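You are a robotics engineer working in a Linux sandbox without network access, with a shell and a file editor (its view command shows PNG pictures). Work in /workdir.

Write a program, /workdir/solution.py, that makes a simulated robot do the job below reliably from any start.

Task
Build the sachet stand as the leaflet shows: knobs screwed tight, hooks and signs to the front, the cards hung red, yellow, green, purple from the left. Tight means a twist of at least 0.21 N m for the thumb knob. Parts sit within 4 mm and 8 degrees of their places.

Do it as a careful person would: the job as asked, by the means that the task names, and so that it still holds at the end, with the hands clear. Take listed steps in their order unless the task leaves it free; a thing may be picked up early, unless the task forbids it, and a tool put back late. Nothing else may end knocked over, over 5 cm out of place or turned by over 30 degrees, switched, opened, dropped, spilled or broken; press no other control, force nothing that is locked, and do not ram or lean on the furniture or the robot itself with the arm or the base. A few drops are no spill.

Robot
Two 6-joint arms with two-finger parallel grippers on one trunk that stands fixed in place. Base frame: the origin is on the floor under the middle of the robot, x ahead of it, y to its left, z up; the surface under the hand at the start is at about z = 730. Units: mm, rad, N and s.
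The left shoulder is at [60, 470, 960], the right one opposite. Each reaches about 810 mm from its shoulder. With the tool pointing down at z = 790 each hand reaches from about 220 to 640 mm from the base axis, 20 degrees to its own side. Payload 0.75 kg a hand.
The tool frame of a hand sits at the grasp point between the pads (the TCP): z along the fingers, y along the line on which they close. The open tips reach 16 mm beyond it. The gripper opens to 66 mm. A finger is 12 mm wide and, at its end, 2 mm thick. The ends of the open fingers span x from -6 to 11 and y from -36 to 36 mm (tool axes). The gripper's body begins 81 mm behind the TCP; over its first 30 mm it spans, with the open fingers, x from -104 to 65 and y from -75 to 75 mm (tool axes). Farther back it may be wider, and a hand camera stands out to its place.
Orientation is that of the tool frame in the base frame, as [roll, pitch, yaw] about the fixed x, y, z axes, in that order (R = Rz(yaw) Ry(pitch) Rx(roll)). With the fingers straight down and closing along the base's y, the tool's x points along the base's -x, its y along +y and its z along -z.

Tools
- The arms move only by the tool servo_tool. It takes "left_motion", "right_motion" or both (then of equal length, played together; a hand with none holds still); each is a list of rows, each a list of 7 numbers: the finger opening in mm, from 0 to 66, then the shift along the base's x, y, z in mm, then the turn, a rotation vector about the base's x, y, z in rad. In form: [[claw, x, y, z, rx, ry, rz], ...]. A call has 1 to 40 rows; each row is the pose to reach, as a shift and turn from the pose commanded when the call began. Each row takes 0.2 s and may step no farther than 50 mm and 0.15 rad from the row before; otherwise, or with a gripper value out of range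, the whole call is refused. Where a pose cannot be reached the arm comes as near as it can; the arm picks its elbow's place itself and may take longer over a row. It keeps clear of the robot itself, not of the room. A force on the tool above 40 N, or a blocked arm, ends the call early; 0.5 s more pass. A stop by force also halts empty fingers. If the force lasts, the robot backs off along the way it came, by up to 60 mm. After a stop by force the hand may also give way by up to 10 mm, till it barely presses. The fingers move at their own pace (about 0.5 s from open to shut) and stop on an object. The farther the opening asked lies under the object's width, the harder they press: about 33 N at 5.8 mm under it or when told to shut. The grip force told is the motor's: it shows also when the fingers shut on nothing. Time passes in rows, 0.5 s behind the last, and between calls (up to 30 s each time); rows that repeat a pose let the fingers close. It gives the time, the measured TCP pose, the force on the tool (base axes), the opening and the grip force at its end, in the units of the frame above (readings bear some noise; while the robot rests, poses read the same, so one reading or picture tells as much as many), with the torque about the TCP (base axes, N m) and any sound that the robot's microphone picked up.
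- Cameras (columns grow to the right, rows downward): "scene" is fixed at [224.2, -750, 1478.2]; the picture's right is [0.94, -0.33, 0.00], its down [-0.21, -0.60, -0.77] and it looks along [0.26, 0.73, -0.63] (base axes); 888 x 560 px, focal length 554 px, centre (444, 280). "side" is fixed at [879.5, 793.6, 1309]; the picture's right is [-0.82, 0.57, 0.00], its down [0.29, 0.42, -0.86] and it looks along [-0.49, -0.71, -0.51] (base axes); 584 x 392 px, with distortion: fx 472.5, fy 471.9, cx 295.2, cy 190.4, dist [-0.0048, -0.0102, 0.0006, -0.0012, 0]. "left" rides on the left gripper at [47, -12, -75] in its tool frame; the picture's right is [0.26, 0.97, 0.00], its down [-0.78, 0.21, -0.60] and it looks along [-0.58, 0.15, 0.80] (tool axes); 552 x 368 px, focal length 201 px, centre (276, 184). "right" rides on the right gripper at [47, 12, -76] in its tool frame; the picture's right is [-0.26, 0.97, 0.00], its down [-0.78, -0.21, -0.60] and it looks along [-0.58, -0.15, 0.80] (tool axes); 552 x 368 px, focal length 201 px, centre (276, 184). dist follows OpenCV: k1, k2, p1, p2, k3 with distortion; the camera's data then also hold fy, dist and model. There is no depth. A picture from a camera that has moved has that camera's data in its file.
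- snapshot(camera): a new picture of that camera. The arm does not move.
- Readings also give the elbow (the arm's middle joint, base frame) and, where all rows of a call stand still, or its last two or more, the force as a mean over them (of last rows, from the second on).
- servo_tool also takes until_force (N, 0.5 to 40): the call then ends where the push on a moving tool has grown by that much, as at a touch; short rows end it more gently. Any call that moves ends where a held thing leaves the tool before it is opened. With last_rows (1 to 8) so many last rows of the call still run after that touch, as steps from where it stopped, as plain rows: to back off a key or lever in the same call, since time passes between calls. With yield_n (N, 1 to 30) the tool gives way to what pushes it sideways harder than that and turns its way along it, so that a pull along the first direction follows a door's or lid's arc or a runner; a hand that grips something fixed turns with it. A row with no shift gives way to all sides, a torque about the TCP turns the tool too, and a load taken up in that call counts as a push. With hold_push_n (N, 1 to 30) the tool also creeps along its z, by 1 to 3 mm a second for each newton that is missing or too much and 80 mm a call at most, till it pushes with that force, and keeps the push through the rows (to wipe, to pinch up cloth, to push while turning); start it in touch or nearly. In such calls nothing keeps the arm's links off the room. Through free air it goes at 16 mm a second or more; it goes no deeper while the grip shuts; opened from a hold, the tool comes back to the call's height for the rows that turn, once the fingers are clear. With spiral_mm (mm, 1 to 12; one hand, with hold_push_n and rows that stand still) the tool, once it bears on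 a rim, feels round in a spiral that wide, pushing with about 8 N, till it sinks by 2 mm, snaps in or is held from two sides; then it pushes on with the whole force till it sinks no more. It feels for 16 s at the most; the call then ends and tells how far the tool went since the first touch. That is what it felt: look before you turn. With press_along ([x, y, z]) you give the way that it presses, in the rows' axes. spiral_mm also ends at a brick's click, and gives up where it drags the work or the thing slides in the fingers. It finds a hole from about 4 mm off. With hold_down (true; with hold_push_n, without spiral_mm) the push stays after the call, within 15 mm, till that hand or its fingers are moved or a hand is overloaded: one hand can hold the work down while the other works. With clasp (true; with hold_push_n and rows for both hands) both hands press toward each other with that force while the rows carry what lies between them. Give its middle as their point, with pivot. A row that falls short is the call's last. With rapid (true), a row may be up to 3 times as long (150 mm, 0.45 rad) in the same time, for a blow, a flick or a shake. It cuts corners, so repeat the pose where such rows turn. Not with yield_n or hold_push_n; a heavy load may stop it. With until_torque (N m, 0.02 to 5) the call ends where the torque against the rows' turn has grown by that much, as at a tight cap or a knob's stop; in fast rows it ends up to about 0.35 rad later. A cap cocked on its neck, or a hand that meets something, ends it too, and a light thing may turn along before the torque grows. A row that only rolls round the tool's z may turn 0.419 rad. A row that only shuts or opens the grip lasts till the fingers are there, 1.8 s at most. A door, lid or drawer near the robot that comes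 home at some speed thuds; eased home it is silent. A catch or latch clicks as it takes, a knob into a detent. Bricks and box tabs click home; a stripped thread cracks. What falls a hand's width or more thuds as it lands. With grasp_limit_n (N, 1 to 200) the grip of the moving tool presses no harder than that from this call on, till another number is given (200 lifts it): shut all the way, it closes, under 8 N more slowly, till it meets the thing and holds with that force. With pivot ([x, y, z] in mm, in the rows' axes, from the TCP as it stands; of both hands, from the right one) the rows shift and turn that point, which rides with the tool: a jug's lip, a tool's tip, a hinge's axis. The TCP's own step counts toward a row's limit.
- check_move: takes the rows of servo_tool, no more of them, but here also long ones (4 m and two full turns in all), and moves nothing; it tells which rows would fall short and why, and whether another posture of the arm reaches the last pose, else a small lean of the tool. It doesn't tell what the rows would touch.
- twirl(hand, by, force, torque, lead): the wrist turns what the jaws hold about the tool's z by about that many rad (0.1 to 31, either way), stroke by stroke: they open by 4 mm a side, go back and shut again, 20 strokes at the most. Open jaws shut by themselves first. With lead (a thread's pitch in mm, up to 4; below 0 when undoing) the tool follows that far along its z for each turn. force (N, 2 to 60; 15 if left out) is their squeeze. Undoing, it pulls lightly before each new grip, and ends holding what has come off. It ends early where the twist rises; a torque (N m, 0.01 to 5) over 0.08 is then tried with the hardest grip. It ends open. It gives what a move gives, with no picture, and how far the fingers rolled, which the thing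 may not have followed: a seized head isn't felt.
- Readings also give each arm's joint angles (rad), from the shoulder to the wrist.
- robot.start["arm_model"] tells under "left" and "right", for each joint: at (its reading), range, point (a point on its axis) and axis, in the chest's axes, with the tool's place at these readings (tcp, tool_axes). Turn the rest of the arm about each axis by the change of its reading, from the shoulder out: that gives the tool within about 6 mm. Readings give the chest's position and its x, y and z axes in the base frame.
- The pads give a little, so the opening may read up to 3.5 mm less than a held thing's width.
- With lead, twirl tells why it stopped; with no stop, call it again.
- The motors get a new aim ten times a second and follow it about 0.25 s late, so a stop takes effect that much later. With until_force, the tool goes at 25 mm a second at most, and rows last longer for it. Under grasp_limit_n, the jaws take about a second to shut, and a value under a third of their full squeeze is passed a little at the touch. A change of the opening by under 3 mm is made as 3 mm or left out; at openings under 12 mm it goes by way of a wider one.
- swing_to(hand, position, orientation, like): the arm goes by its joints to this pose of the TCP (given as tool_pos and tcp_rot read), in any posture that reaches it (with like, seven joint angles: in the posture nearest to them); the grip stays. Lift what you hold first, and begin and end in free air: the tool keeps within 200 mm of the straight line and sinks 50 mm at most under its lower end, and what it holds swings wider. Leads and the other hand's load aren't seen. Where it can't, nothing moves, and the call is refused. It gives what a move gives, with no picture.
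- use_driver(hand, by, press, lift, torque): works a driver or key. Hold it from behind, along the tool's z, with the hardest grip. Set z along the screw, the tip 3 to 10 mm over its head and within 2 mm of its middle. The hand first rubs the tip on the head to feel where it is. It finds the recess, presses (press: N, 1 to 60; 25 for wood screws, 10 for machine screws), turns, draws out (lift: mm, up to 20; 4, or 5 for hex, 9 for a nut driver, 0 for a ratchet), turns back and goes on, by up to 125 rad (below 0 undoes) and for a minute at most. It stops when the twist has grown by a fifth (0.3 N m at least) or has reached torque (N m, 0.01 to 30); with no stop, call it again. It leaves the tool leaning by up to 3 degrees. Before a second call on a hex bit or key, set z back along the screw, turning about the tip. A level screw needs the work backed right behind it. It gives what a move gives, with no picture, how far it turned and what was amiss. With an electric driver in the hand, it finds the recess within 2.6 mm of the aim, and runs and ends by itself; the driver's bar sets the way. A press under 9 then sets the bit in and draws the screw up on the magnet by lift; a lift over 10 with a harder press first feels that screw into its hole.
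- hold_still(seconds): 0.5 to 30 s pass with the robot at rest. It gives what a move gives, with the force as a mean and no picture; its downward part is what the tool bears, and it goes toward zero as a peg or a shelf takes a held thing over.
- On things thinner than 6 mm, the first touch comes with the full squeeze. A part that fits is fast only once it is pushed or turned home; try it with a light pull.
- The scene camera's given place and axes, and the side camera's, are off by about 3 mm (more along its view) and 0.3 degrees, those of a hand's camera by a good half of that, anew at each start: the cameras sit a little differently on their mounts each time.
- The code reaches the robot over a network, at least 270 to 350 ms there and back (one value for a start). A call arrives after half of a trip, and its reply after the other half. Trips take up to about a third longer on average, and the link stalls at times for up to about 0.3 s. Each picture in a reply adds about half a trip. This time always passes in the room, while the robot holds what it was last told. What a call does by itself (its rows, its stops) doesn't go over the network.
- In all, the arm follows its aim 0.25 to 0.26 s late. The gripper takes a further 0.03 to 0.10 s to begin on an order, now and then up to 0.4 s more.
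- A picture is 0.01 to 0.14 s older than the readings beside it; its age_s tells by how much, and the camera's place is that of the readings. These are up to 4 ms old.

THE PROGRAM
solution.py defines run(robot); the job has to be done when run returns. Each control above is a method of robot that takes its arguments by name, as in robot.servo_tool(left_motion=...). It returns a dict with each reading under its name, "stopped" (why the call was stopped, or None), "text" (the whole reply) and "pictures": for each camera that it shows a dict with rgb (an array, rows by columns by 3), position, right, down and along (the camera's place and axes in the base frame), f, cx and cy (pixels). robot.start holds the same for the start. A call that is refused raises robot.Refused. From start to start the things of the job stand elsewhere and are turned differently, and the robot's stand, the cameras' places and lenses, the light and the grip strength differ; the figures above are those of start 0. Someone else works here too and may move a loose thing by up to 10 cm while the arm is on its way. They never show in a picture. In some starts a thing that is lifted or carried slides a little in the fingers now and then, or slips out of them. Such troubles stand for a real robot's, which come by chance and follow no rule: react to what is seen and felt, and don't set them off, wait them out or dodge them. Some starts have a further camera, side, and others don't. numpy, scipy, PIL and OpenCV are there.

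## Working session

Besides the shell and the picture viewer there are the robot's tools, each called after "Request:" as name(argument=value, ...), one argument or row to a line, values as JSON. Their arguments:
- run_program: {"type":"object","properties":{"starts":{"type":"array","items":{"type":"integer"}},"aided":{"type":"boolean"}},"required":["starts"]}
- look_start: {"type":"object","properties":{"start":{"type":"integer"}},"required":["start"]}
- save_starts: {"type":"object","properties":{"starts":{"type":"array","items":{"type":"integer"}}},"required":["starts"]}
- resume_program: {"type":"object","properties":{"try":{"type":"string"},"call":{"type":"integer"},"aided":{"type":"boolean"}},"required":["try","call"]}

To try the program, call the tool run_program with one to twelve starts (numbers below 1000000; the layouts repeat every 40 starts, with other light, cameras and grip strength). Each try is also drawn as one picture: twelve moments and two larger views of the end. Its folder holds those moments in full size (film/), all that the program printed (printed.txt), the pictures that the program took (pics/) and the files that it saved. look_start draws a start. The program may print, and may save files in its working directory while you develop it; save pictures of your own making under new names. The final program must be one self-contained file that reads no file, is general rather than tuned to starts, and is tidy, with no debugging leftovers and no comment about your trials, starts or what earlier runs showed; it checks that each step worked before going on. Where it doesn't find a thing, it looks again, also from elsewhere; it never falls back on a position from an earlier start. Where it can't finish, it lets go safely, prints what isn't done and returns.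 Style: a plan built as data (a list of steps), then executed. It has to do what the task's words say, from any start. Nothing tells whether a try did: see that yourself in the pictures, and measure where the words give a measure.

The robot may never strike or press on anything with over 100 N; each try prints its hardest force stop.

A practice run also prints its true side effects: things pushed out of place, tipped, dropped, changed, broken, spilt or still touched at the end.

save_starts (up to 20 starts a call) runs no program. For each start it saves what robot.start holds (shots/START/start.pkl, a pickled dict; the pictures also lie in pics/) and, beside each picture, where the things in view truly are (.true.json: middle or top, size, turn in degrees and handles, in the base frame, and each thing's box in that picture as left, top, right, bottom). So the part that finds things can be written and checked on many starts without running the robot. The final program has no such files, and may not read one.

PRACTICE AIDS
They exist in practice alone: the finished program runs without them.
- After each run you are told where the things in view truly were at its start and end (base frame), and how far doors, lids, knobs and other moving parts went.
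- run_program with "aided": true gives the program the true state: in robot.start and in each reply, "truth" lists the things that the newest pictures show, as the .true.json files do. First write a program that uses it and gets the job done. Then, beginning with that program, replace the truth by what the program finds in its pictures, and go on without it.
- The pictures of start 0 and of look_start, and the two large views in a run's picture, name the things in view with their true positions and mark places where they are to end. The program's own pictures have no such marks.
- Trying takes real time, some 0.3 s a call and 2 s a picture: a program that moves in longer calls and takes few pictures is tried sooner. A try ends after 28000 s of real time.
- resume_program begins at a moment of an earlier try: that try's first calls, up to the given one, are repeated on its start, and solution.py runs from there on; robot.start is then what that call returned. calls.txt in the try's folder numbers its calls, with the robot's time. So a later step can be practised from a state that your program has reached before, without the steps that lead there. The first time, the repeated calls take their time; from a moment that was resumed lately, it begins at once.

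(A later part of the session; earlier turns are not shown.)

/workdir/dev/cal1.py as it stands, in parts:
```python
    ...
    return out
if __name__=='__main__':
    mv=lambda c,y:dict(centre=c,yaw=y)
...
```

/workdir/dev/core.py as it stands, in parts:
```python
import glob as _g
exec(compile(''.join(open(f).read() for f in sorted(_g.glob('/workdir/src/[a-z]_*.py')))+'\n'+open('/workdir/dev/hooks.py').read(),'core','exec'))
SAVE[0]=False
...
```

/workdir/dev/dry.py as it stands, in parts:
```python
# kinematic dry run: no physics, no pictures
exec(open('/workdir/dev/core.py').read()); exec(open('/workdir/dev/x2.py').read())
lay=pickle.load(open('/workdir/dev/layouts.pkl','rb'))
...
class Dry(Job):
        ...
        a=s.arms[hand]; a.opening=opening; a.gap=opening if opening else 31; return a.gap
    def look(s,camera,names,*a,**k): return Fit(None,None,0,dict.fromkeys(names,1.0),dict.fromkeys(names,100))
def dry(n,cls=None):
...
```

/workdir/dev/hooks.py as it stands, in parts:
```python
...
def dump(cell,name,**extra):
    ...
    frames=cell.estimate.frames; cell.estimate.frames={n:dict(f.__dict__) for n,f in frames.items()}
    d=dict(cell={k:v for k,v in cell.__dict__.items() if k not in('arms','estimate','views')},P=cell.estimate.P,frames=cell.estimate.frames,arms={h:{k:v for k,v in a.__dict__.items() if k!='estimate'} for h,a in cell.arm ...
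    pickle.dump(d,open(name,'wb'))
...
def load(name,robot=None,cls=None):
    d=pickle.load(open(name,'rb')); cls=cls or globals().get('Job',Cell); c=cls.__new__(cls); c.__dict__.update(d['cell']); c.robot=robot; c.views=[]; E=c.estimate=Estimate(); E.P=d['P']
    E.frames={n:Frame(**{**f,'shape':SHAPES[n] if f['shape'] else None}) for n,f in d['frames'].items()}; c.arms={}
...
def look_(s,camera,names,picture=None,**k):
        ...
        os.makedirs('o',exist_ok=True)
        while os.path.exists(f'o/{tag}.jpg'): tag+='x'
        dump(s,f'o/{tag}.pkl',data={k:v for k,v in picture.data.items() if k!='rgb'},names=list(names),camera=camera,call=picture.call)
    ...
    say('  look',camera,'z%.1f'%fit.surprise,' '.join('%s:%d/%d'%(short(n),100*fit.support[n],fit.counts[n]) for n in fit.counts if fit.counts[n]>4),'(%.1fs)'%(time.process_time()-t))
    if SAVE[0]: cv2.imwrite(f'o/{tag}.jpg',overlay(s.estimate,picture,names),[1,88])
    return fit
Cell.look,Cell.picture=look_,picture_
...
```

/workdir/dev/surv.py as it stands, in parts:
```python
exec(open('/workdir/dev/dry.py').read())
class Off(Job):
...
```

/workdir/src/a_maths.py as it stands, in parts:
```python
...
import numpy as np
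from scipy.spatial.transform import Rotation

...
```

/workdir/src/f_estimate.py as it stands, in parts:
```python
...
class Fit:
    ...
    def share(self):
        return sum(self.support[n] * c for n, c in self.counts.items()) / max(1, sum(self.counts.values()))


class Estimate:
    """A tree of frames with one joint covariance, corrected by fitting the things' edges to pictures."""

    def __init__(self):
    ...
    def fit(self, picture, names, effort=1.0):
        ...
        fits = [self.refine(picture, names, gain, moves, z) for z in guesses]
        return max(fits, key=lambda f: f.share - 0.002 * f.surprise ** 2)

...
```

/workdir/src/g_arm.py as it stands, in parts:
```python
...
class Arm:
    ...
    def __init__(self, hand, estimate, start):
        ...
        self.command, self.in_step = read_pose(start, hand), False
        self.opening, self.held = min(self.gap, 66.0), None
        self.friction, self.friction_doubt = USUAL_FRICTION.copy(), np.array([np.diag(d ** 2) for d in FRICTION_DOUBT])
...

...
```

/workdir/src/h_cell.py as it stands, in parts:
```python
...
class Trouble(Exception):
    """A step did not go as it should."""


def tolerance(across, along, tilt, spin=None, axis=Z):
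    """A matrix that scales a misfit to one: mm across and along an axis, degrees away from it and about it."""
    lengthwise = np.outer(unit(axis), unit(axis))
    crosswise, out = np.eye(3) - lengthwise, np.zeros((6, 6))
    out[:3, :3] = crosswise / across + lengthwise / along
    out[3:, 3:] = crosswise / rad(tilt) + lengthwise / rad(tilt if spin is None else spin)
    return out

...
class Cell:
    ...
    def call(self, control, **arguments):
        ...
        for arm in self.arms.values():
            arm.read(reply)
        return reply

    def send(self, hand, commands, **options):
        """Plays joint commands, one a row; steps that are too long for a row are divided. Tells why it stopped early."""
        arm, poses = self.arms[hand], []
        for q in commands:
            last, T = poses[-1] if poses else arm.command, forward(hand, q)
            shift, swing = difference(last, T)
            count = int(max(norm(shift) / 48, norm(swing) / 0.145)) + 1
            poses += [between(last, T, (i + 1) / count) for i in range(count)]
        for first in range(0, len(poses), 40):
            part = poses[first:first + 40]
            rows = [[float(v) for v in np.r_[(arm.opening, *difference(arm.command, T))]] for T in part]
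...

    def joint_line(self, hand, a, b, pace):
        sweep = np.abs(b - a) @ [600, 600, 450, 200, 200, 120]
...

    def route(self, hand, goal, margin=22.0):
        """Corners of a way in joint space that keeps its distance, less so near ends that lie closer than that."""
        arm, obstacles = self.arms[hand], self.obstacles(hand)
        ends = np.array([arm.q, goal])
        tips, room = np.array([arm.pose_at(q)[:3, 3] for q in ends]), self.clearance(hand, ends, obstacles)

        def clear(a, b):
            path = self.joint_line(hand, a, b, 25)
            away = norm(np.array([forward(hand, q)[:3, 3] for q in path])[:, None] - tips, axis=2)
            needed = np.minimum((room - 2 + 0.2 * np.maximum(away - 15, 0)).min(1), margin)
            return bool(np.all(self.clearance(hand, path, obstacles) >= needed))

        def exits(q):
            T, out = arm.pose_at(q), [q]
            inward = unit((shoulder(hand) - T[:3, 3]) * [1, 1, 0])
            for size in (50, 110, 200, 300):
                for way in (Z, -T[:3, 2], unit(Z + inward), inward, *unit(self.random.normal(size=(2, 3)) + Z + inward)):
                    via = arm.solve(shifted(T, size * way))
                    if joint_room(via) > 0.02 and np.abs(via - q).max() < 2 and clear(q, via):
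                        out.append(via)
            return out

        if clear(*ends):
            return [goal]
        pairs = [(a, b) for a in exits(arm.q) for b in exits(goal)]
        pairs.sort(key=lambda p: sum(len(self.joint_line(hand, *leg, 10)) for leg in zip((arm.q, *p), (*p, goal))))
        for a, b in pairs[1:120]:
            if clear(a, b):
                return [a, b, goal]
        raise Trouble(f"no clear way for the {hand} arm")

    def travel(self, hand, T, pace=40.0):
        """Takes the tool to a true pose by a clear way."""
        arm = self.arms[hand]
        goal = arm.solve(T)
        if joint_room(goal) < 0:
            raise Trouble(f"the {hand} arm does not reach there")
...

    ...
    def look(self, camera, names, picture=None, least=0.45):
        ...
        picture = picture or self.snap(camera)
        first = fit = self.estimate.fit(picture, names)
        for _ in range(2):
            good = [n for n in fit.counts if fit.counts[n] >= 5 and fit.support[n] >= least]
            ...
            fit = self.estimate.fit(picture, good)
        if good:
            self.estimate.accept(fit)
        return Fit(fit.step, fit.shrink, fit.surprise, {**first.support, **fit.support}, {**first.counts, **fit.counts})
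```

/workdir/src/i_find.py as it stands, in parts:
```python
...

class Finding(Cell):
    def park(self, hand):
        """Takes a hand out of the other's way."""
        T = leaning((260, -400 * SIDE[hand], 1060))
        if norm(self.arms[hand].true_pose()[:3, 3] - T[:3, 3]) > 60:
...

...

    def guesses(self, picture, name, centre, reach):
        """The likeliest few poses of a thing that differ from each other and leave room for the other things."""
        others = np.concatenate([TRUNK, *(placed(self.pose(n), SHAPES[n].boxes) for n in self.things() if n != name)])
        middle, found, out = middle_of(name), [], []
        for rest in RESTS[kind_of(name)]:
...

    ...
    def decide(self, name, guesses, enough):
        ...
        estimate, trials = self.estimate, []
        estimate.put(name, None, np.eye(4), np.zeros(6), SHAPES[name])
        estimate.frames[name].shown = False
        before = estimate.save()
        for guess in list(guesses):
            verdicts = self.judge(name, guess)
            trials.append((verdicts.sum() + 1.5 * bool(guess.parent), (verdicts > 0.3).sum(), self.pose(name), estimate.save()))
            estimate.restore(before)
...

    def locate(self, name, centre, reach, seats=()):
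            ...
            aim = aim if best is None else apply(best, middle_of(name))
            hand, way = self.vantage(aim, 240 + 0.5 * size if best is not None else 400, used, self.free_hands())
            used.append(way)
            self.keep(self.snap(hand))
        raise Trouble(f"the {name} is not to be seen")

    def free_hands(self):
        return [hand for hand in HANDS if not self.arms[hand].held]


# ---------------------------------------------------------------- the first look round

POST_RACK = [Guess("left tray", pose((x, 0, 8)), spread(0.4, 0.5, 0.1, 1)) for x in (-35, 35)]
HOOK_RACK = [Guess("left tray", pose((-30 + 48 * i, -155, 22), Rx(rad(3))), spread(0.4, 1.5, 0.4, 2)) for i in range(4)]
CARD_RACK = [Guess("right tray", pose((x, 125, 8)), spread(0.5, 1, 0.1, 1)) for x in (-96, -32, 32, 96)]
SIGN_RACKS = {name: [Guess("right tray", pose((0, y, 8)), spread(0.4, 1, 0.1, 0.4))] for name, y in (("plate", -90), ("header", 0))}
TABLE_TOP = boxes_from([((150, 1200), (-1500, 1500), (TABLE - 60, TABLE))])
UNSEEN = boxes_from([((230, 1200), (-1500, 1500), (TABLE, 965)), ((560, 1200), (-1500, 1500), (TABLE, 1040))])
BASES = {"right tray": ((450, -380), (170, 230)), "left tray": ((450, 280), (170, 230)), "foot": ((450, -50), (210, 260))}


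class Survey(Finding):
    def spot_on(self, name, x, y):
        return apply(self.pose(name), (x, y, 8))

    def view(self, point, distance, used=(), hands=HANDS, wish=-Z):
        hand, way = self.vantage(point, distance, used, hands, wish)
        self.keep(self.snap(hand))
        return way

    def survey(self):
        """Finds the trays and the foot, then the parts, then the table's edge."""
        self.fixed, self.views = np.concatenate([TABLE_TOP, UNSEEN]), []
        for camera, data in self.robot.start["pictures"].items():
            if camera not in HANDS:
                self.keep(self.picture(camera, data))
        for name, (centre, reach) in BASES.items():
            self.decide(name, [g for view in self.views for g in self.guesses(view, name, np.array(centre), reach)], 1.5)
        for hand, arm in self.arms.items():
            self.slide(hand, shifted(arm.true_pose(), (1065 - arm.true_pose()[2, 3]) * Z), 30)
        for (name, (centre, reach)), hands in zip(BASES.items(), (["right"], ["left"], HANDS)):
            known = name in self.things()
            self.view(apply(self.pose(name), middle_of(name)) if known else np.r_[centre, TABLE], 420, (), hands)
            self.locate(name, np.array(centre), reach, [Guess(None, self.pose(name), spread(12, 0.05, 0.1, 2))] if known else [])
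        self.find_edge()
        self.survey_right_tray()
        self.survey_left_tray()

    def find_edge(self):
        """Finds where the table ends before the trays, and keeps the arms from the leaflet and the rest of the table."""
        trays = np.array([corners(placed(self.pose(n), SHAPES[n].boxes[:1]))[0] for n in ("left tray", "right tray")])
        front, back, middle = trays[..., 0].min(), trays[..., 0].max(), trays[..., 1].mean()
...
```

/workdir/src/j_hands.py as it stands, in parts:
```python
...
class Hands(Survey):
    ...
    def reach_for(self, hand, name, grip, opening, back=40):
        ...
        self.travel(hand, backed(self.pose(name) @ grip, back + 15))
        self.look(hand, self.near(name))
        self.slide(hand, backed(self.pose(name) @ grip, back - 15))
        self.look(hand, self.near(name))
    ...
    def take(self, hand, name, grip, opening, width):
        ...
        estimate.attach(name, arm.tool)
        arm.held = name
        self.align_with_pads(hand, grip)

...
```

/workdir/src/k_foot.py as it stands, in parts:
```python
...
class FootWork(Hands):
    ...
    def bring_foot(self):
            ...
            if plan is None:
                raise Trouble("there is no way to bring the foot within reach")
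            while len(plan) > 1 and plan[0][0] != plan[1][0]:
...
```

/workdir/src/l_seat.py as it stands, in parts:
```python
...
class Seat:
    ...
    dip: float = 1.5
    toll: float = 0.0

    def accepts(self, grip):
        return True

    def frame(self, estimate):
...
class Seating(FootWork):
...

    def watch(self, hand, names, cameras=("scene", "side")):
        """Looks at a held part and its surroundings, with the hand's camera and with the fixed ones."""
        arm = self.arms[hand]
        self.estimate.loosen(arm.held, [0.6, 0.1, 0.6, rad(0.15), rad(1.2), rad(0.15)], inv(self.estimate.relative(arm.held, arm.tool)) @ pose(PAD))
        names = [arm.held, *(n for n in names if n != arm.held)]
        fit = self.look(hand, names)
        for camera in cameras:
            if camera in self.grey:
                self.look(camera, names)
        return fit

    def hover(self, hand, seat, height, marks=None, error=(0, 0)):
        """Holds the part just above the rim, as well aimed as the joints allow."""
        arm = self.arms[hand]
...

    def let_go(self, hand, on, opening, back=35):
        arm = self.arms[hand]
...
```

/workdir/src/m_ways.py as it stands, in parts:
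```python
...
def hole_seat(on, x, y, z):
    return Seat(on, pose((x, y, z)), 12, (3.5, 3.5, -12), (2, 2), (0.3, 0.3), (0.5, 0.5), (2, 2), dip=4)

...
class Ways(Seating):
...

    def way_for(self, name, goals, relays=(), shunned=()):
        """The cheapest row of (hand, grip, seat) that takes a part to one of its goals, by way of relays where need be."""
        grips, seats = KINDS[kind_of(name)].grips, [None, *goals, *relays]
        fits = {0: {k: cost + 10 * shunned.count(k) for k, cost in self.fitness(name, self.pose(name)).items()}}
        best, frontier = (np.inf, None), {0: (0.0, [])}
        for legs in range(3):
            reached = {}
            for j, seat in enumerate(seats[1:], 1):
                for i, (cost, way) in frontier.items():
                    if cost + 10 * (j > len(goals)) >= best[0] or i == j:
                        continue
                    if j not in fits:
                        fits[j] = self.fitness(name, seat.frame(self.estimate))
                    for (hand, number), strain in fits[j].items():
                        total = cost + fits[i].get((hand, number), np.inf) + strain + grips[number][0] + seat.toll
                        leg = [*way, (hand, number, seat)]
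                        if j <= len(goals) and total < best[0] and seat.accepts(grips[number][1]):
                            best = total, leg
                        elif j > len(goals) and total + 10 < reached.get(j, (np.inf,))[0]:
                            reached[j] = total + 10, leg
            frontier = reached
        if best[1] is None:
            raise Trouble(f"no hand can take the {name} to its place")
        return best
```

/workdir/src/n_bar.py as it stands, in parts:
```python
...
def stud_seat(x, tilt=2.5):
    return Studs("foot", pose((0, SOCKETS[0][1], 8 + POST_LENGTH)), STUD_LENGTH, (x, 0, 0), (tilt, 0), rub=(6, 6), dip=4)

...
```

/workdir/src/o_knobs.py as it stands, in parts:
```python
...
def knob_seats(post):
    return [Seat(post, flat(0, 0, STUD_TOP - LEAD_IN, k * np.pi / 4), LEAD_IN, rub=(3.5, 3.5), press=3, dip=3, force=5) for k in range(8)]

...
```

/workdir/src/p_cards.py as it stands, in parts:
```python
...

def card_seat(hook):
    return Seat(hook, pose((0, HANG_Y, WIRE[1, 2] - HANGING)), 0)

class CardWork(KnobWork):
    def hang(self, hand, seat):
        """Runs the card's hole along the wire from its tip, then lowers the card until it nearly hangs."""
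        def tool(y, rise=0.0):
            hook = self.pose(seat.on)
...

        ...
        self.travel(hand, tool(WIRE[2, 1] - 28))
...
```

```bash
cd /workdir; cat > /tmp/t2.py <<'E'
import glob,re,numpy as np
rows=[]
for f in glob.glob('/workdir/runs/03[1-9]*/log.txt'):
    for l in open(f):
        m=re.search(r'look (\w+( \d)?) z([\d.]+) (.*)\(',l)
        if m:
            p=[(int(a),int(b)) for a,b in re.findall(r':(\d+)/(\d+)',m[4])]
            n=sum(b for a,b in p)
            if n: rows.append((m[1] in('scene','side'),float(m[3]),sum(a*b for a,b in p)/n,n,f[14:26],l.strip()))
for fx in (False,True):
    R=[r for r in rows if r[0]==fx]; print(fx,len(R),np.percentile([r[1] for r in R],[10,50,90,97,100]),np.percentile([r[2] for r in R],[0,3,10,50,90]).round())
for r in sorted(rows,key=lambda r:r[2]-.2*r[1]**2)[:22]: print(r[4],r[5][:150])
E
python3 /tmp/t2.py; cat runs/039_start28/log.txt | cut -c1-200 | head -30
```

```text
False 182 [0.8   1.5   2.97  4.357 6.6  ] [54. 70. 74. 84. 91.]
True 61 [0.3 1.  1.9 2.7 3.2] [75. 76. 76. 87. 91.]
039_start28/ [20 67]   look view 1 z4.8 LT:54/330 (0.1s)
038_start28/ [10 24]   look view 1 z2.6 LT:54/234 foot:83/6 (0.1s)
036_start17/ [910 2071]   look left z3.3 h1:93/103 bar:59/646 foot:73/165 p1:83/18 p2:82/47 h2:71/117 h3:73/114 k2:97/53 plate:83/6 (0.2s)
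039_start22/ [20 60]   look view 1 z1.2 LT:67/247 (0.1s)
039_start29/ [20 52]   look view 1 z0.9 LT:64/258 foot:96/26 (0.1s)
038_start28/ [12 29]   look view 2 z6.1 RT:78/109 LT:56/164 foot:88/266 (0.1s)
035_start17/ [815 1844]   look right z2.2 h4:76/91 foot:91/123 p1:91/17 p2:83/89 h2:81/26 h3:66/19 k2:81/82 bar:61/660 (0.2s)
039_start29/ [10 22]   look view 1 z0.9 LT:70/258 (0.1s)
036_start17/ [955 2164]   look right z1.4 red:22/38 foot:74/129 p1:69/13 h1:73/104 h2:77/28 h3:71/45 k2:64/100 bar:81/97 plate:95/20 (0.5s)
036_start17/ [915 2077]   look left z2.0 h1:93/107 bar:59/614 foot:83/185 p1:72/22 p2:94/50 h2:68/129 h3:75/56 k2:95/52 plate:94/18 (0.2s)
036_start17/ [949 2155]   look right z1.1 red:72/54 h1:70/108 foot:74/16 p1:72/17 k2:71/129 bar:69/159 (0.2s)
035_start17/ [817 1847]   look right z2.4 h4:93/105 foot:82/120 p1:85/14 p2:84/39 h2:77/23 h3:57/7 k2:67/76 bar:65/622 (0.3s)
038_start28/ [29 73]   look view 2 z2.0 RT:72/232 LT:68/108 foot:89/112 plate:90/22 header:98/34 red:49/45 yellow:57/45 green:40/44 (0.2s)
036_start17/ [919 2083]   look left z1.5 h1:95/106 bar:59/610 foot:84/190 p1:71/21 p2:97/49 h2:71/129 h3:76/55 k2:94/51 plate:90/20 (0.1s)
036_start17/ [943 2146]   look right z3.2 red:63/50 h1:85/174 foot:80/63 p1:79/68 h2:72/132 h3:59/44 k2:79/68 bar:70/509 (0.2s)
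036_start17/ [935 2122]   look right z1.7 red:58/59 RT:89/193 p2:93/123 header:97/44 green:29/69 purple:33/49 yellow:57/71 (0.2s)
039_start22/ [10 31]   look view 1 z1.6 LT:66/268 foot:97/81 (0.1s)
036_start17/ [929 2106]   look left z2.7 h1:91/105 foot:86/177 p1:72/18 h2:81/108 h3:64/114 k2:93/50 bar:67/646 plate:93/16 (0.2s)
031_start17/ [491 971]   look left z0.4 bar:80/422 foot:34/76 (0.1s)
036_start17/ [947 2151]   look right z1.6 red:63/55 h1:84/165 foot:78/44 p1:84/53 h2:65/99 h3:80/15 k2:73/97 bar:71/448 (0.2s)
035_start17/ [841 1891]   look right z1.6 h4:89/92 foot:78/80 k1:66/96 bar:72/562 plate:62/8 (0.2s)
036_start17/ [933 2118]   look right z2.4 red:41/52 RT:86/254 p2:96/118 header:97/46 green:31/63 purple:29/35 yellow:71/55 (0.2s)
[0 0]   look scene z0.0  (0.0s)
[0 0]   look side z0.0  (0.0s)
[0 0]   decide right tray True 8 [2.8 0.8] [2.7 0.9]
[0 0]   decide left tray True 8 [0.9 1.4] [1.3 0.9]
[0 0]   decide foot True 8 [3.1 2.5] [2.7 2.9]
[7 21]   look view 0 z2.5 RT:75/356 LT:53/14 foot:95/322 (0.1s)
[7 21]   decide right tray True 1 [2.8 2.7 0.7]
[10 37]   look view 1 z1.7 LT:61/262 foot:94/191 (0.1s)
[10 37]   decide left tray True 1 [3.4 0.5 1.3 0.3]
[12 41]   look view 2 z2.3 RT:100/46 LT:66/170 foot:95/333 (0.1s)
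[12 41]   decide foot True 1 [6.5 5.2 6.7 2.9 2.4]
[15 53]   look view 3 z1.4 RT:76/305 (0.1s)
[15 53]   decide plate True 1 [-0.  -0.  -0.   1.6  0.6 -0. ]
[15 53]   decide header True 1 [ 4.3 -0.  -0.   2.   1.6  0.5]
[15 53]   decide red card True 4 [ 3.2 -0.  -0.   1.8  1.2  0.9] [-2.5]
[15 53]   decide yellow card True 4 [ 2.9 -0.  -0.   2.   1.7  0.5] [-2.7]
[15 53]   decide green card True 4 [ 2.8 -0.  -0.   0.6  1.1  0.7] [-2.3]
[15 53]   decide purple card True 4 [ 2.5 -0.  -0.   1.5  1.2  0.3] [-1.9]
[18 63]   look view 0 z1.4 LT:78/279 (0.1s)
[20 67]   look view 1 z4.8 LT:54/330 (0.1s)
[20 67]   decide post 1 True 1 [ 0.9  1.3 -0.  -0.  -0.   0.2]
[20 67]   decide post 2 True 1 [ 0.3 -0.  -0.  -0.   1.5  0.2]
[20 67]   decide hook 1 True 1 [-0.8  2.4 -0.   2.1  0.2  0.8]
[20 67]   decide hook 2 True 1 [-0.6  2.9 -0.   2.2  0.3  1. ]
[20 67]   decide hook 3 True 1 [-0.7  2.3 -0.   2.3  0.5  1. ]
[20 67]   decide hook 4 False 1 [-2.7]
[20 67]   decide knob 1 False 8 [ 2.7 -0.  -0.  -0.   0.1  0.7] [ 2.4 -2.6 -0.  -0.   0.1  0.3]
[22 73]   look view 2 z6.6 LT:86/256 foot:86/96 p1:89/109 p2:87/240 (0.2s)
[22 73]   decide knob 1 True 4 [ 2.5 -0.   2.7 -0.   0.3  1. ] [ 2.6  2.5 -0.  -0.   0.2  0.9]
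[22 73]   decide knob 2 False 6 [ 2.5  1.9 -2.6 -0.   0.3  0.9] [ 2.  -2.9  2.4 -0.   0.3  1. ]
```

```bash
cd /workdir; df -h /workdir | tail -1; du -sh runs; nproc; free -g | head -2; python3 - <<'E'
import re
def sub(f,a,b,n=1):
    s=open(f).read(); assert a in s,(f,a); open(f,'w').write(s.replace(a,b,n))
sub('src/a_maths.py','from scipy.spatial.transform import Rotation','from scipy.sparse.csgraph import dijkstra\nfrom scipy.spatial.transform import Rotation')
s=open('src/h_cell.py').read()
a=s.index('    def joint_line('); b=s.index('    def travel(')
s=s[:a]+'''    def route(self, hand, goal, margin=22.0):
        """Corners of a short way in joint space that keeps its distance, less so near ends that lie closer than that."""
        arm, obstacles, nodes, verdicts = self.arms[hand], self.obstacles(hand), [self.arms[hand].q, goal], {}
        tips, room = np.array([forward(hand, q)[:3, 3] for q in nodes]), self.clearance(hand, nodes, obstacles)

        def clear(path):
            away = norm(np.array([forward(hand, q)[:3, 3] for q in path])[:, None] - tips, axis=2)
            needed = np.minimum((room - 2 + 0.2 * np.maximum(away - 15, 0)).min(1), margin)
            return bool(np.all(self.clearance(hand, path, obstacles) >= needed))

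        def passable(i, j):
            if (i, j) not in verdicts:
                path = np.linspace(nodes[i], nodes[j], int(lengths[i, j] / 25) + 2)
                verdicts[i, j] = verdicts[j, i] = all(clear(path[k::4]) for k in (2, 0, 1, 3))
                lengths[i, j] = lengths[j, i] = lengths[i, j] * verdicts[i, j]
            return verdicts[i, j]

        def detour():
            T = arm.pose_at(nodes[0] + np.clip(self.random.uniform(-1, 2), 0, 1) * (goal - nodes[0]))
            ways = [Z, -T[:3, 2], *(self.random.normal(size=(2, 3)) * 0.7 + Z + unit((shoulder(hand) - T[:3, 3]) * [1, 1, 0]) / 2)]
            return arm.solve(shifted(T, self.random.uniform(25, 320) * unit(self.random.choice(ways))))

        for _ in range(4):
            lengths = np.abs(np.array(nodes)[:, None] - nodes) @ [600, 600, 450, 200, 200, 120] + 80
            for leg in verdicts:
                lengths[leg] *= verdicts[leg]
            while (toward := dijkstra(lengths, indices=1, return_predecessors=True)[1])[0] >= 0:
                way = [0]
                while way[-1] != 1:
                    way.append(toward[way[-1]])
                if all(passable(*leg) for leg in sorted(zip(way, way[1:]), key=min)):
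                    return [nodes[i] for i in way[1:]]
            nodes += [q for q in (detour() for _ in range(70)) if joint_room(q) > 0.02 and clear([q])]
        raise Trouble(f"no clear way for the {hand} arm")

'''+s[b:]
open('src/h_cell.py','w').write(s)
E
python3 /tmp/t1.py | tail -4
```

```text
/dev/vda        252G  3.5G   78G   5% /
1.7G	runs
2
               total        used        free      shared  buff/cache   available
Mem:               3           0           3           0           0           3
fixed [40. 40. 40. 40. 40. 40. 40. 40. 40. 40. 40. 40. 40. 40. 40. 40. 40. 40.]
[40.  40.  40.  40.  40.  40.  40.  40.  40.  40.  14.5 40.  40.  40.  40.  40.  40.  20.8]
[array([-0.12, -0.22,  1.67,  0.77,  1.72,  1.5 ]), array([ 0.79, -0.22,  1.7 ,  0.6 ,  1.18,  2.17]), array([ 0.93, -0.06,  1.78,  0.61,  0.9 ,  2.17]), array([1.05, 0.19, 1.75, 0.66, 0.65, 2.13])]
2.1193323135375977
```

```bash
cd /workdir; cat > dev/ed.py <<'E'
def sub(f,a,b,n=1):
    f=f if '/' in f else __import__('glob').glob(f'/workdir/src/{f}_*.py')[0]
    s=open(f).read(); assert a in s,(f,a); open(f,'w').write(s.replace(a,b,n))
def cut(f,a,b,new):
    f=f if '/' in f else __import__('glob').glob(f'/workdir/src/{f}_*.py')[0]
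    s=open(f).read(); i=s.index(a); j=s.index(b,i) if b else len(s); open(f,'w').write(s[:i]+new+s[j:])
E
python3 - <<'E'
exec(open('/workdir/dev/ed.py').read())
sub('f','''        return sum(self.support[n] * c for n, c in self.counts.items()) / max(1, sum(self.counts.values()))
''','''        return sum(self.support[n] * c for n, c in self.counts.items()) / max(1, sum(self.counts.values()))

    @property
    def merit(self):
        return self.share - 0.002 * self.surprise ** 2
''')
sub('f','key=lambda f: f.share - 0.002 * f.surprise ** 2','key=lambda fit: fit.merit')
sub('h','''    """A step did not go as it should."""
''','''    """A step did not go as it should."""


class Lost(Trouble):
    """A thing is not where it was taken to be."""

    def __init__(self, name, how="is not where it was"):
        super().__init__(f"the {name} {how}")
        self.name = name
''')
sub('h','''            arm.read(reply)
        return reply
''','''            arm.read(reply)
        for hand, arm in self.arms.items():
            if arm.held and arm.opening == 0 and arm.gap < 0.4 * arm.grasp:
                self.lose_step(hand)
                raise Lost(self.release(hand, None), "slipped out of the fingers")
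        return reply

    def release(self, hand, parent):
        arm = self.arms[hand]
        name, arm.held = arm.held, None
        self.estimate.attach(name, parent)
        return name
''')
sub('g','self.opening, self.held = min(self.gap, 66.0), None','self.opening, self.held, self.grasp = min(self.gap, 66.0), None, 0.0')
sub('h','''        first = fit = self.estimate.fit(picture, names)
''','''        first = self.estimate.fit(picture, names)
        if first.merit < 0.6:
            first = max(first, self.estimate.fit(picture, names, 4), key=lambda fit: fit.merit)
        fit = first
''')
sub('h','''        if good:
            self.estimate.accept(fit)''','''        if good and fit.merit > 0.51:
            self.estimate.accept(fit)''')
# finding
sub('i','''        estimate.put(name, None, np.eye(4), np.zeros(6), SHAPES[name])
        estimate.frames[name].shown = False
        before = estimate.save()
''','''        if name not in estimate.frames:
            estimate.put(name, None, np.eye(4), np.zeros(6), SHAPES[name])
            estimate.frames[name].shown = False
        before = estimate.save()
''')
sub('i','''        others = np.concatenate([TRUNK, *(placed(self.pose(n), SHAPES[n].boxes) for n in self.things() if n != name)])
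        middle, found, out''','''        others, middle, found, out''')
sub('i','''        others, middle, found, out = middle_of(name), [], []''','''        others, middle, found, out = self.surroundings(name), middle_of(name), [], []''')
sub('i','''    def guesses(self, picture''','''    def lineage(self, name):
        """A thing and what it rests on, from the table up."""
        parent = self.estimate.frames[name].parent
        return (self.lineage(parent) if parent in SHAPES else []) + [name]

    def surroundings(self, name):
        return np.concatenate([TRUNK, *(placed(self.pose(n), SHAPES[n].boxes) for n in self.things() if name not in self.lineage(n))])

    def guesses(self, picture''')
sub('i','''            trials.append((verdicts.sum() + 1.5''','''            if not guess.parent and separation(placed(self.pose(name), SHAPES[name].boxes), self.surroundings(name)).min() < -6:
                verdicts = np.array([-2.0])
            trials.append((verdicts.sum() + 1.5''')
sub('i','''    def free_hands(self):
        return [hand for hand in HANDS if not self.arms[hand].held]
''','''    def free_hands(self):
        return [hand for hand in HANDS if not self.arms[hand].held]

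    def suspect(self, picture, name, doubt, about):
        """Adds much doubt about a thing where it then fits a picture clearly better, as it does when it has shifted."""
        plain, before = self.estimate.fit(picture, [name]), self.estimate.save()
        self.estimate.loosen(name, doubt, about)
        if self.estimate.fit(picture, [name], 2).merit < max(plain.merit + 0.08, 0.55):
            self.estimate.restore(before)

    def verify(self, hand, name, marks, doubt):
        """Looks at a thing among its neighbours and makes sure that it is there."""
        picture, T = self.snap(hand), self.pose(name)
        self.suspect(picture, name, doubt, pose(middle_of(name), T[:3, :3].T))
        self.look(hand, marks, picture)
        if self.evidence(picture, name, self.estimate.fit(picture, [name])) < -1.2 and name != self.refound:
            raise Lost(name)
        self.refound = None

    def settle_on_tray(self, name):
        for tray in ("left tray", "right tray"):
            point = apply(self.estimate.relative(name, tray), middle_of(name)) - SHAPES[tray].boxes[0, 0]
            if name not in BASES and not self.estimate.frames[name].parent and np.all(np.abs(point[:2]) < SHAPES[tray].boxes[0, 4, :2]):
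                self.estimate.attach(name, tray)

    def refind(self, name):
        """Looks afresh for a thing, and for what it lay on, around the place where it was last known."""
        self.views = []
        for camera in sorted(set(self.grey) - set(HANDS)):
            self.keep(self.snap(camera))
        self.view(apply(self.pose(name), middle_of(name)), 340, (), self.free_hands())
        for thing in self.lineage(name):
            frame = self.estimate.frames[thing]
            seat = Guess(frame.parent, frame.base, spread(2, 1, 1, 2))
            self.locate(thing, apply(self.pose(thing), middle_of(thing)), 130, [seat])
        self.settle_on_tray(name)
        self.refound = name
''')
s=open('/workdir/src/i_find.py').read()
view='''    def view(self, point, distance, used=(), hands=HANDS, wish=-Z):
        hand, way = self.vantage(point, distance, used, hands, wish)
        self.keep(self.snap(hand))
        return way

'''
s=s.replace(view,'').replace('    def lineage(',view+'    def lineage(')
s=s.replace('''            hand, way = self.vantage(aim, 240 + 0.5 * size if best is not None else 400, used, self.free_hands())
            used.append(way)
            self.keep(self.snap(hand))
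''','''            used.append(self.view(aim, 240 + 0.5 * size if best is not None else 400, used, self.free_hands()))
''').replace('''        self.survey_left_tray()

''','''        self.survey_left_tray()
        for name in self.things():
            self.settle_on_tray(name)

''',1).replace('class Finding(Cell):\n','class Finding(Cell):\n    refound = None\n\n')
open('/workdir/src/i_find.py','w').write(s)
sub('j','''        self.look(hand, self.near(name))
        self.slide(''','''        self.verify(hand, name, self.near(name), spread(10, 2, 1, 6))
        self.slide(''')
sub('j','        arm.held = name\n','        arm.held, arm.grasp = name, arm.gap\n')
sub('l','''    toll: float = 0.0

    def accepts(self, grip):
        return True
''','''    toll: float = 0.0
    play: tuple = (0.5, 1.5, 0.2, 1.5)
''')
sub('m',' and seat.accepts(grips[number][1])','')
cut('l','    def watch(','    def hover(','''    def watch(self, hand, names, cameras=("scene", "side")):
        """Looks at a held part, which may have slid, and at its surroundings; with the hand's camera and the fixed ones."""
        name, picture = self.arms[hand].held, self.snap(hand)
        pads = inv(self.estimate.relative(name, self.arms[hand].tool)) @ pose(PAD)
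        self.estimate.loosen(name, [0.6, 0.1, 0.6, rad(0.15), rad(1.2), rad(0.15)], pads)
        self.suspect(picture, name, [4, 0.2, 4, rad(0.5), rad(7), rad(0.5)], pads)
        names = [name, *(n for n in names if n != name)]
        self.look(hand, names, picture)
        for camera in cameras:
            if camera in self.grey:
                self.look(camera, names)

''')
cut('l','    def let_go(',None,'''    def let_go(self, hand, seat, opening):
        """Leaves the held part in its seat, and sees that it sits there."""
        self.fingers(hand, opening)
        name = self.release(hand, seat.on)
        self.estimate.put(name, seat.on, inv(self.pose(seat.on)) @ seat.frame(self.estimate), np.zeros(6))
        self.estimate.loosen(name, spread(*seat.play), pose(seat.corner))
        self.slide(hand, backed(self.arms[hand].true_pose(), 45), 9)
        self.verify(hand, name, self.near(name, 200), spread(4, 5))
        if np.any(np.abs(self.offset(name, seat)) > 3.5 + 2 * spread(*seat.play)[:3]):
            raise Trouble(f"the {name} does not sit in its place")
''')
cut('m','    def way_for(',None,'''    def way_for(self, name, goals, relays=(), shunned=()):
        """The cheapest row of (hand, grip, seat) that takes a part to one of its goals, by way of relays where need be."""
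        grips, seats = KINDS[kind_of(name)].grips, [None, *goals, *relays]
        fits = {0: {k: cost + 10 * shunned.count((name, *k)) for k, cost in self.fitness(name, self.pose(name)).items()}}
        best, frontier = (np.inf, None), {0: (0.0, [])}
        for legs in range(3):
            reached = {}
            for j, seat in enumerate(seats[1:], 1):
                for i, (cost, way) in frontier.items():
                    if cost + 10 * (j > len(goals)) >= best[0] or i == j:
                        continue
                    if j not in fits:
                        fits[j] = self.fitness(name, seat.frame(self.estimate))
                    for (hand, number), strain in fits[j].items():
                        total = cost + fits[i].get((hand, number), np.inf) + strain + grips[number][0] + seat.toll
                        leg = [*way, (hand, number, seat)]
                        if j <= len(goals) and total < best[0]:
                            best = total, leg
                        elif j > len(goals) and total + 10 < reached.get(j, (np.inf,))[0]:
                            reached[j] = total + 10, leg
            frontier = reached
        return best
''')
sub('n','rub=(6, 6), dip=4)','rub=(6, 6), dip=4,\n                 play=(2, 0.3, 0.3, 0.6))')
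sub('m','(0.5, 0.5), (2, 2), dip=4)','(0.5, 0.5), (2, 2), dip=4, play=(0.5, 3, 0.4, 2))')
sub('o','press=3, dip=3, force=5) for k in range(8)]','press=3, dip=3, force=5,\n                 play=(0.5, 1, 1.5, 4)) for k in range(8)]')
cut('p','def card_seat(','class CardWork','''class Wire(Seat):
    """A card's seat on a hook: it hangs plumb, halfway along the wire."""

    def frame(self, estimate):
        hole = apply(estimate.pose(self.on), self.place[:3, 3])
        return flat(*hole[:2], hole[2] - HANGING, yaw_of(estimate.pose("bar")))


def card_seat(hook, y=HANG_Y):
    return Wire(hook, pose((0, y, np.interp(y, WIRE[::-1, 1], WIRE[::-1, 2]))), 0, (0, 0, HANGING), play=(3, 2, 1, 6))


''')
cut('p','        def tool(','        marks, point','''        def tool(y, rise=HANGING - THREADING):
            return self.tool_for(hand, shifted(card_seat(seat.on, y).frame(self.estimate), rise * Z))

''')
sub('p','tool(HANG_Y, THREADING - HANGING + 1.5)','tool(HANG_Y, 1.5)')
E
cat > src/z_job.py <<'E'


# ---------------------------------------------------------------- the job

LEFT, RIGHT = 0, 1
SIGN_SEATS = {"plate": PLATE_SEAT, "header": Seat("bar", pose((0, SLOT_Y, 4)), 10, (75, 0, 0), (1.5, 0), (2.5, 0), (6, 0), (0, 8))}


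@dataclass
class Errand:
    """A part on its way: the hand that carries it, the seat that it goes to next, and whether that is its last."""
    name: str
    hand: str
    seat: Seat
    last: bool


class Job(CardWork):
    def __init__(self, robot):
        super().__init__(robot)
        self.fitted, self.shunned, self.errand = {}, [], None

    def spare(self, kind):
        return [n for n in self.things() if kind_of(n) == kind and n not in self.fitted.values()]

    def unsettle(self):
        """Whatever was touched may have given way a little; the frame sways in its sockets."""
        for name in BASES:
            self.estimate.loosen(name, spread(0.5, 0, 0, 0.15))
        if "bar" in self.fitted:
            self.estimate.loosen("bar", spread(1.5, 0.1, 0.1, 0.3))
            for side in (LEFT, RIGHT):
                self.estimate.loosen(self.fitted["post", side], spread(0, 0.4, 0, 0), pose(POST_LENGTH * Z))

    def pick_up(self, names, goals, relays):
        names = [self.errand.name] if self.errand else names
        (_, way), name = min(((self.way_for(n, goals, relays, self.shunned), n) for n in names), key=lambda found: found[0][0])
        if way is None:
            raise Trouble(f"no hand can take the {name} to its place")
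        (hand, number, seat), kind = way[0], KINDS[kind_of(name)]
        self.errand = Errand(name, hand, seat, len(way) == 1)
        self.shunned.append((name, hand, number))
        self.park(OTHER[hand])
        self.unsettle()
        self.take(hand, name, kind.grips[number][1], kind.opening, kind.width)
        self.lift(hand, kind.snug, 25)

    def bring(self, role, names, goals, relays=()):
        """Takes one of these parts to one of the goals. It goes on from wherever an earlier attempt left the part."""
        for _ in range(6):
            if len(self.free_hands()) == 2:
                self.pick_up(names, goals, relays)
            errand, kind = self.errand, kind_of(self.errand.name)
            self.unsettle()
            {"bar": self.lay_bar, "card": self.hang}.get(kind, self.insert)(errand.hand, errand.seat)
            self.let_go(errand.hand, errand.seat, KINDS[kind].opening)
            if errand.last:
                self.fitted[role], self.errand = errand.name, None
                return
        raise Trouble(f"the {self.errand.name} does not get to its place")

    def fit_sign(self, name):
        self.bring(name, [name], [SIGN_SEATS[name]])

    def fit_post(self, side):
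        self.bring(("post", side), self.spare("post"), socket_seats(side), socket_seats(LEFT) * side)

    def fit_bar(self):
        self.bring("bar", ["bar"], [stud_seat(SOCKETS[RIGHT][0])])
        for side in (LEFT, RIGHT):
            post = self.fitted["post", side]
            R = self.estimate.relative(post, "bar")[:3, :3]
            self.estimate.put(post, "bar", pose((SOCKETS[side][0], 0, 0), R) @ pose(-POST_LENGTH * Z), np.zeros(6))
            self.estimate.loosen(post, spread(0.4, 0.8, 0.2, 1.5), pose(POST_LENGTH * Z))

    def fit_knob(self, side):
        self.bring(("knob", side), self.spare("knob"), knob_seats(self.fitted["post", side]), knob_seats(self.fitted["post", LEFT]) * side)

    def tighten(self, side):
        self.unsettle()
        self.screw(self.fitted["knob", side])

    def fit_hook(self, number):
        *relays, goal = [hole_seat("bar", x, HOOK_Y, BAR_THICKNESS) for x in HOOK_HOLES[:number + 1]]
        self.bring(("hook", number), self.spare("hook"), [goal], relays)

    def fit_card(self, number):
        self.bring(("card", number), [COLOURS[number] + " card"], [card_seat(self.fitted["hook", number])])

    def clear_hands(self):
        for hand in HANDS:
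            self.park(hand)

    def withdraw(self, hand):
        """Takes the strain off a hand and draws it back from whatever it is near."""
        arm = self.arms[hand]
        self.rest(hand)
        if not arm.held and arm.opening == 0:
            self.fingers(hand, float(np.clip(arm.gap + 16, 20, 66)))
        if self.clearance(hand, [arm.q], self.obstacles(hand))[0] < 12:
            T = arm.true_pose()
            if not arm.held:
                self.slide(hand, backed(T, 40))
            elif kind_of(arm.held) == "card":
                self.slide(hand, shifted(T, -45 * self.pose(arm.held)[:3, 1]))
            else:
                self.lift(hand, KINDS[kind_of(arm.held)].snug)

    def recover(self, trouble):
        for hand in HANDS:
            self.withdraw(hand)
        if isinstance(trouble, Lost):
            self.refind(trouble.name)

    def carry_out(self, step):
        """Tries a step until it has worked; tells whether it has."""
        trouble = None
        for _ in range(8):
            try:
                if trouble:
                    self.recover(trouble)
                step.action(self, *step.arguments)
                return True
            except (Trouble, self.robot.Refused) as error:
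                trouble = error
                print(f"{step.title}: {error}")
        return False


@dataclass
class Step:
    title: str
    action: callable
    arguments: tuple = ()


SIDES = {"right": RIGHT, "left": LEFT}
PLAN = [
    Step("find the parts", Job.survey),
    Step("bring the foot within reach", Job.bring_foot),
    Step("put the price plate into its holder", Job.fit_sign, ("plate",)),
    *(Step(f"stand the {word} post in its socket", Job.fit_post, (side,)) for word, side in SIDES.items()),
    Step("lay the cross bar on the posts", Job.fit_bar),
    *(step for word, side in SIDES.items() for step in (Step(f"set the {word} knob on its stud", Job.fit_knob, (side,)),
                                                        Step(f"screw the {word} knob tight", Job.tighten, (side,)))),
    *(Step(f"put a hook into hole {number + 1}", Job.fit_hook, (number,)) for number in (3, 2, 1, 0)),
    *(Step(f"hang the {colour} card", Job.fit_card, (number,)) for number, colour in enumerate(COLOURS)),
    Step("put the header into the bar's slot", Job.fit_sign, ("header",)),
    Step("take the hands clear", Job.clear_hands)]


def run(robot):
    job = Job(robot)
    for number, step in enumerate(PLAN):
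        if not job.carry_out(step):
            print("Not done:", "; ".join(step.title for step in PLAN[number:]))
            return
    print("The stand is built.")
E
cat > dev/dryall.py <<'E'
exec(open('/workdir/dev/dry.py').read())
import sys,time
class D2(Dry):
    def verify(s,*a): pass
    def watch(s,*a,**k): pass
    def settle(s,*a,**k): return 0
    def fingers(s,hand,opening,**k):
        a=s.arms[hand]; a.opening=opening; a.gap=opening if opening else (KINDS[kind_of(s.errand.name)].width if s.errand else 31); return a.gap
    def insert(s,hand,seat):
        s.travel(hand,s.tool_for(hand,seat.frame(s.estimate)@seat.approach(20))); s.slide(hand,s.tool_for(hand,seat.frame(s.estimate)))
    lay_bar=insert
    def screw(s,name):
        h=s.straddle(name); s.slide(h,backed(s.arms[h].true_pose(),45)); s.note.append('screw'+h[0].upper())
    def pick_up(s,names,goals,relays):
        Dry.pick_up(s,names,goals,relays); e=s.errand; g=KINDS[kind_of(e.name)].grips[s.shunned[-1][2]][1]
        s.note.append('%s%s%d(%.0f)'%(short(e.name)[:3],e.hand[0].upper(),angle_between(g[:3,2],-Z),min(s.costs))); s.costs=[]
    def way_for(s,*a,**k):
        r=Dry.way_for(s,*a,**k); s.costs.append(r[0]); return r
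def true_loose(c):
    E=c.estimate; L=c.pose('left tray')
    for k in ('plate','header'): pass
def go(n,first=1):
    c=dry(n,D2); c.note=[]; c.costs=[]; t=time.time(); fails=[]
    for st_ in PLAN[first:]:
        try: st_.action(c,*st_.arguments)
        except Trouble as e:
            fails.append(f'{st_.title}: {e}'); 
            er=c.errand; c.errand=None
            for h,a in c.arms.items():
                if a.held: c.release(h,None)
                a.q=a.solve(leaning((260,-400*SIDE[h],1060)))
            if st_.action==Job.fit_bar:
                c.estimate.put('bar','foot',pose((0,30,208)),np.zeros(6)); c.fitted['bar']='bar'
            elif st_.action not in (Job.fit_sign,Job.fit_card,Job.tighten): break
        if st_.action==Job.bring_foot: c.note.append('foot(%.0f,%.0f,%.0f)'%(*c.foot_state()[:2],deg(c.foot_state()[2])))
    print(n,'%.0fs'%(time.time()-t),' '.join(c.note) if '-v' in sys.argv else c.note[0],'FAIL' if fails else '',fails or '',flush=True); return c
if __name__=='__main__':
    for n in [int(a) for a in sys.argv[1:] if a.isdigit()]: go(n)
E
python3 dev/dryall.py -v 17 0
```

```text
Traceback (most recent call last):
  File "/workdir/dev/dryall.py", line 38, in <module>
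    for n in [int(a) for a in sys.argv[1:] if a.isdigit()]: go(n)
                                                            ~~^^^
  File "/workdir/dev/dryall.py", line 25, in go
    try: st_.action(c,*st_.arguments)
         ~~~~~~~~~~^^^^^^^^^^^^^^^^^^
  File "core", line 2339, in fit_sign
  File "<string>", line 20, in g
  File "<string>", line 88, in <lambda>
AttributeError: 'NoneType' object has no attribute 'on'
```

```bash
cd /workdir; cat > dev/log.py <<'E'
# ======== dev logging for the whole job
from itertools import groupby
def trace(name,after):
    f=getattr(Job,name)
    def g(s,*a,**k):
        r=f(s,*a,**k); after(s,r,*a,**k); return r
    setattr(Job,name,g)
def st(c,h,t):
    a=c.arms[h]; say(t,show(a.true_pose()),'gap %.1f sq %.0f'%(a.gap,a.squeeze),'F',a.force.round())
def table(c,edge):
    trays=np.array([corners(placed(c.pose(n),SHAPES[n].boxes[:1]))[0] for n in ('left tray','right tray')]); back,middle=trays[...,0].max(),trays[...,1].mean(); c.edge=edge
    c.fixed=np.concatenate([TABLE_TOP,boxes_from([((back+40,1200),(middle-280,middle+280),(TABLE,1020)),((back+170,1200),(-1500,1500),(TABLE,1500)),((edge,1200),(-1500,trays[...,1].min()-70),(TABLE,930)),((edge,1200),(trays[...,1].max()+260,1500),(TABLE,1100))])])
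fl=lambda v:' '.join('%.1f'%x for x in v)
def sstate(c,h,seat):
    name=c.arms[h].held; C=c.estimate.doubt(name,seat.on,seat.corner)
    return '[%s | %s] sd %s Fz %.0f'%(fl(c.offset(name,seat)-seat.depth*Z),fl(deg(rotvec((inv(seat.frame(c.estimate))@c.pose(name))[:3,:3]))),fl(np.sqrt(np.diag(C)[:3])),c.arms[h].force[2])
KEYS={'post':'square post','hook':'display hook','knob':'thumb knob','bar':'cross bar','plate':'sachet price plate','header':'spice header','foot':'sachet stand foot','red':'chilli sachet card','yellow':'turmeric sachet card','green':'mint sachet card','purple':'masala sachet card'}
def truth_of(c,name):
    key=KEYS.get(name.split()[0])
    if key not in TRUTH: return ''
    m=apply(c.pose(name),middle_of(name)); t=min(TRUTH[key],key=lambda t:norm(np.array(t['centre'])-m))
    return 'est %s y%.0f t%.0f truth d%s y%d t%d'%(m.round(),deg(yaw_of(c.pose(name))),angle_between(c.pose(name)[:3,2],Z),(np.array(t['centre'])-m).round(),t['yaw'],t['tilt'])
trace('plan_drag',lambda c,p,*a: say('foot',show(c.pose('foot')),p and [(k,len(list(v))-1) for k,v in groupby(x[0] for x in p)]))
trace('pull',lambda c,r,hand,socket,grip,states: st(c,hand,'pulled %.0f'%r))
for nm in ('hover','feel_in','push_home'): trace(nm,lambda c,r,h,seat,*a,nm=nm,**k: say(nm,sstate(c,h,seat)))
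trace('take',lambda c,r,h,name,*a,**k: st(c,h,'took '+name))
trace('lift',lambda c,r,h,*a,**k: st(c,h,'lifted'))
trace('hang',lambda c,r,h,seat: say('hung',sstate(c,h,seat)))
trace('way_for',lambda c,r,name,*a,**k: say('  way',name,round(r[0],1),r[1] and [(h,n,int(angle_between(KINDS[kind_of(name)].grips[n][1][:3,2],-Z)),s.on,int(s.place[0,3])) for h,n,s in r[1]]))
trace('let_go',lambda c,r,h,seat,*a: say('seated',c.errand.name,fl(c.offset(c.errand.name,seat)),truth_of(c,c.errand.name)))
trace('roll',lambda c,r,h,ang,**k: say('  roll %.0f q6 %.0f twist %.2f'%(deg(ang),deg(c.arms[h].q[5]),c.arms[h].twist)))
trace('refind',lambda c,r,name: say('REFOUND',name,c.estimate.frames[name].parent,truth_of(c,name)))
trace('survey',lambda c,r: [say('  found',n,c.estimate.frames[n].parent,truth_of(c,n)) for n in c.things() if 'tray' not in n]+[say('edge %.0f'%c.edge)])
_ev=Job.evidence; _sus=Job.suspect; _ver=Job.verify; _dec=Job.decide; _judge=Job.judge; LAST={}
def ev_(s,*a):
    LAST['ev']=r=_ev(s,*a); return r
def sus_(s,picture,name,*a):
    t=np.trace(s.estimate.P); _sus(s,picture,name,*a)
    if np.trace(s.estimate.P)>t+1e-6: say('SHIFTED',name)
def ver_(s,hand,name,*a):
    T=s.pose(name)
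    try: _ver(s,hand,name,*a)
    finally: say('  verify',name,'%.1f'%LAST.get('ev',0),'moved',fl(difference(T,s.pose(name))[0]),truth_of(s,name))
def judge_(s,*a):
    v=_judge(s,*a); LAST.setdefault('J',[]).append(v); return v
def dec_(s,name,*a):
    LAST['J']=J=[]; r=_dec(s,name,*a); J.sort(key=lambda v:-v.sum()); say('  decide',name,r[1],len(J),*[v.round(1) for v in J[:2]]); return r
Job.evidence,Job.suspect,Job.verify,Job.decide,Job.judge=ev_,sus_,ver_,dec_,judge_
_print=print
def print(*a,**k):
    if 'file' not in k and 'flush' not in k and SAVE[0]: say('!!',*a)
    else: _print(*a,**k)
def go_on(c,first,last=99):
    import traceback
    for i,step in list(enumerate(PLAN))[first:last]:
        say('==',i,step.title)
        try: ok=c.carry_out(step)
        except Exception: say('CRASH',traceback.format_exc()[-900:]); ok=False
        if not ok: _print('failed at',i,step.title); return
        dump(c,'s%02d.pkl'%i)
    _print('done; cpu %.0f'%time.process_time())
def resume(robot,run,start,tag):
    import glob
    d='/workdir/runs/%03d_start%d'%(run,start)
    return load((glob.glob(f'{d}/{tag}.pkl')+sorted(glob.glob(f'{d}/o/{tag}_*.pkl')))[0],Spy(robot))
def run(robot):
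    go_on(Job(Spy(robot)),0)
E
python3 - <<'E'
exec(open('/workdir/dev/ed.py').read())
H='/workdir/dev/hooks.py'
sub(H,"if k not in('arms','estimate','views')},P=cell.estimate.P,","if k not in('arms','estimate','views','errand')},P=cell.estimate.P.astype('f4' if 'data' in extra else 'f8'),")
sub(H,"c.views=[]; E=c.estimate=Estimate(); E.P=d['P']","c.views=[]; c.errand=None; E=c.estimate=Estimate(); E.P=d['P'].astype('f8')")
sub(H,"while os.path.exists(f'o/{tag}.jpg')","while os.path.exists(f'o/{tag}.pkl')")
sub(H,"    if SAVE[0]: cv2.imwrite(f'o/{tag}.jpg',overlay(s.estimate,picture,names),[1,88])\n","    if SAVE[0]: cv2.imwrite(f'o/{tag}.jpg',overlay(s.estimate,picture,names,k=1.5),[1,80])\n")
sub('/workdir/dev/dry.py',"dev/x2.py","dev/log.py")
sub('/workdir/dev/dry.py',"def look(s,","def park_(s): pass\n    def look(s,")
E
python3 dev/dryall.py -v 17 0
```

```text
17 15s foot(310,-3,-91) plaR0(0) p1L55(0) p2L55(0) barL15(15) k1L0(14) k1R45(4) screwR k2L0(1) screwL h3L0(18) h3R30(5) h2L30(13) h1L0(3) h4L15(3) redR40(6) yelR20(3) greR20(6) purR0(0) heaR15(2) FAIL ['hang the red card: no clear way for the right arm']
0 14s foot(311,-6,-90) plaR0(0) p1L55(0) p2L55(0) barL15(3) k1L0(14) k1R45(4) screwR k2L0(1) screwL h3L0(18) h3R30(4) h2L30(13) h1L0(4) h4L15(3) redR20(5) yelR20(3) greR0(0) purR0(0) heaR15(2) FAIL ['hang the red card: no clear way for the right arm']
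```

```bash
cd /workdir; cat > /tmp/t3.py <<'E'
__name__='x'
exec(open('/workdir/dev/dryall.py').read())
_r=D2.route
def r(s,hand,goal,*a):
    try: return _r(s,hand,goal,*a)
    except Trouble:
        arm=s.arms[hand]; obs=s.obstacles(hand)
        for q in (arm.q,goal):
            B=arm.boxes(q,arm.gap); print(show(arm.pose_at(q)),deg(q).round(),separation(B,obs).round())
            print({n:separation(B,placed(s.pose(n),SHAPES[n].boxes)).min().round() for n in s.things() if separation(B,placed(s.pose(n),SHAPES[n].boxes)).min()<30},separation(B,TRUNK).min(),separation(B,s.fixed).min())
        raise
D2.route=r
go(17)
E
python3 /tmp/t3.py
```

```text
(565.0 -301.1 940.2 | -180.0 -40.0 90.0) [ 5. 34. 72. 42. 75. 83.] [40. 40. 40. 40. 40. 40. 40. 40. 40. 40. 40. 40. 40. 40. 40. 40. 40. 22.]
{'right tray': np.float64(25.0), 'green card': np.float64(22.0), 'red card': np.float64(-2.0), 'purple card': np.float64(22.0)} 40.0 40.0
(237.7 72.9 984.2 | -180.0 -40.0 89.4) [ 67.  21.  85.  23.  39. 144.] [29. 35. 39. 40. 40. 25. 26. 26. 28. 40. 40. 40. 32. 40. 40. 40. 40. 27.]
{'hook 1': np.float64(26.0), 'hook 4': np.float64(25.0)} 40.0 40.0
17 13s foot(310,-3,-91) FAIL ['hang the red card: no clear way for the right arm']
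```

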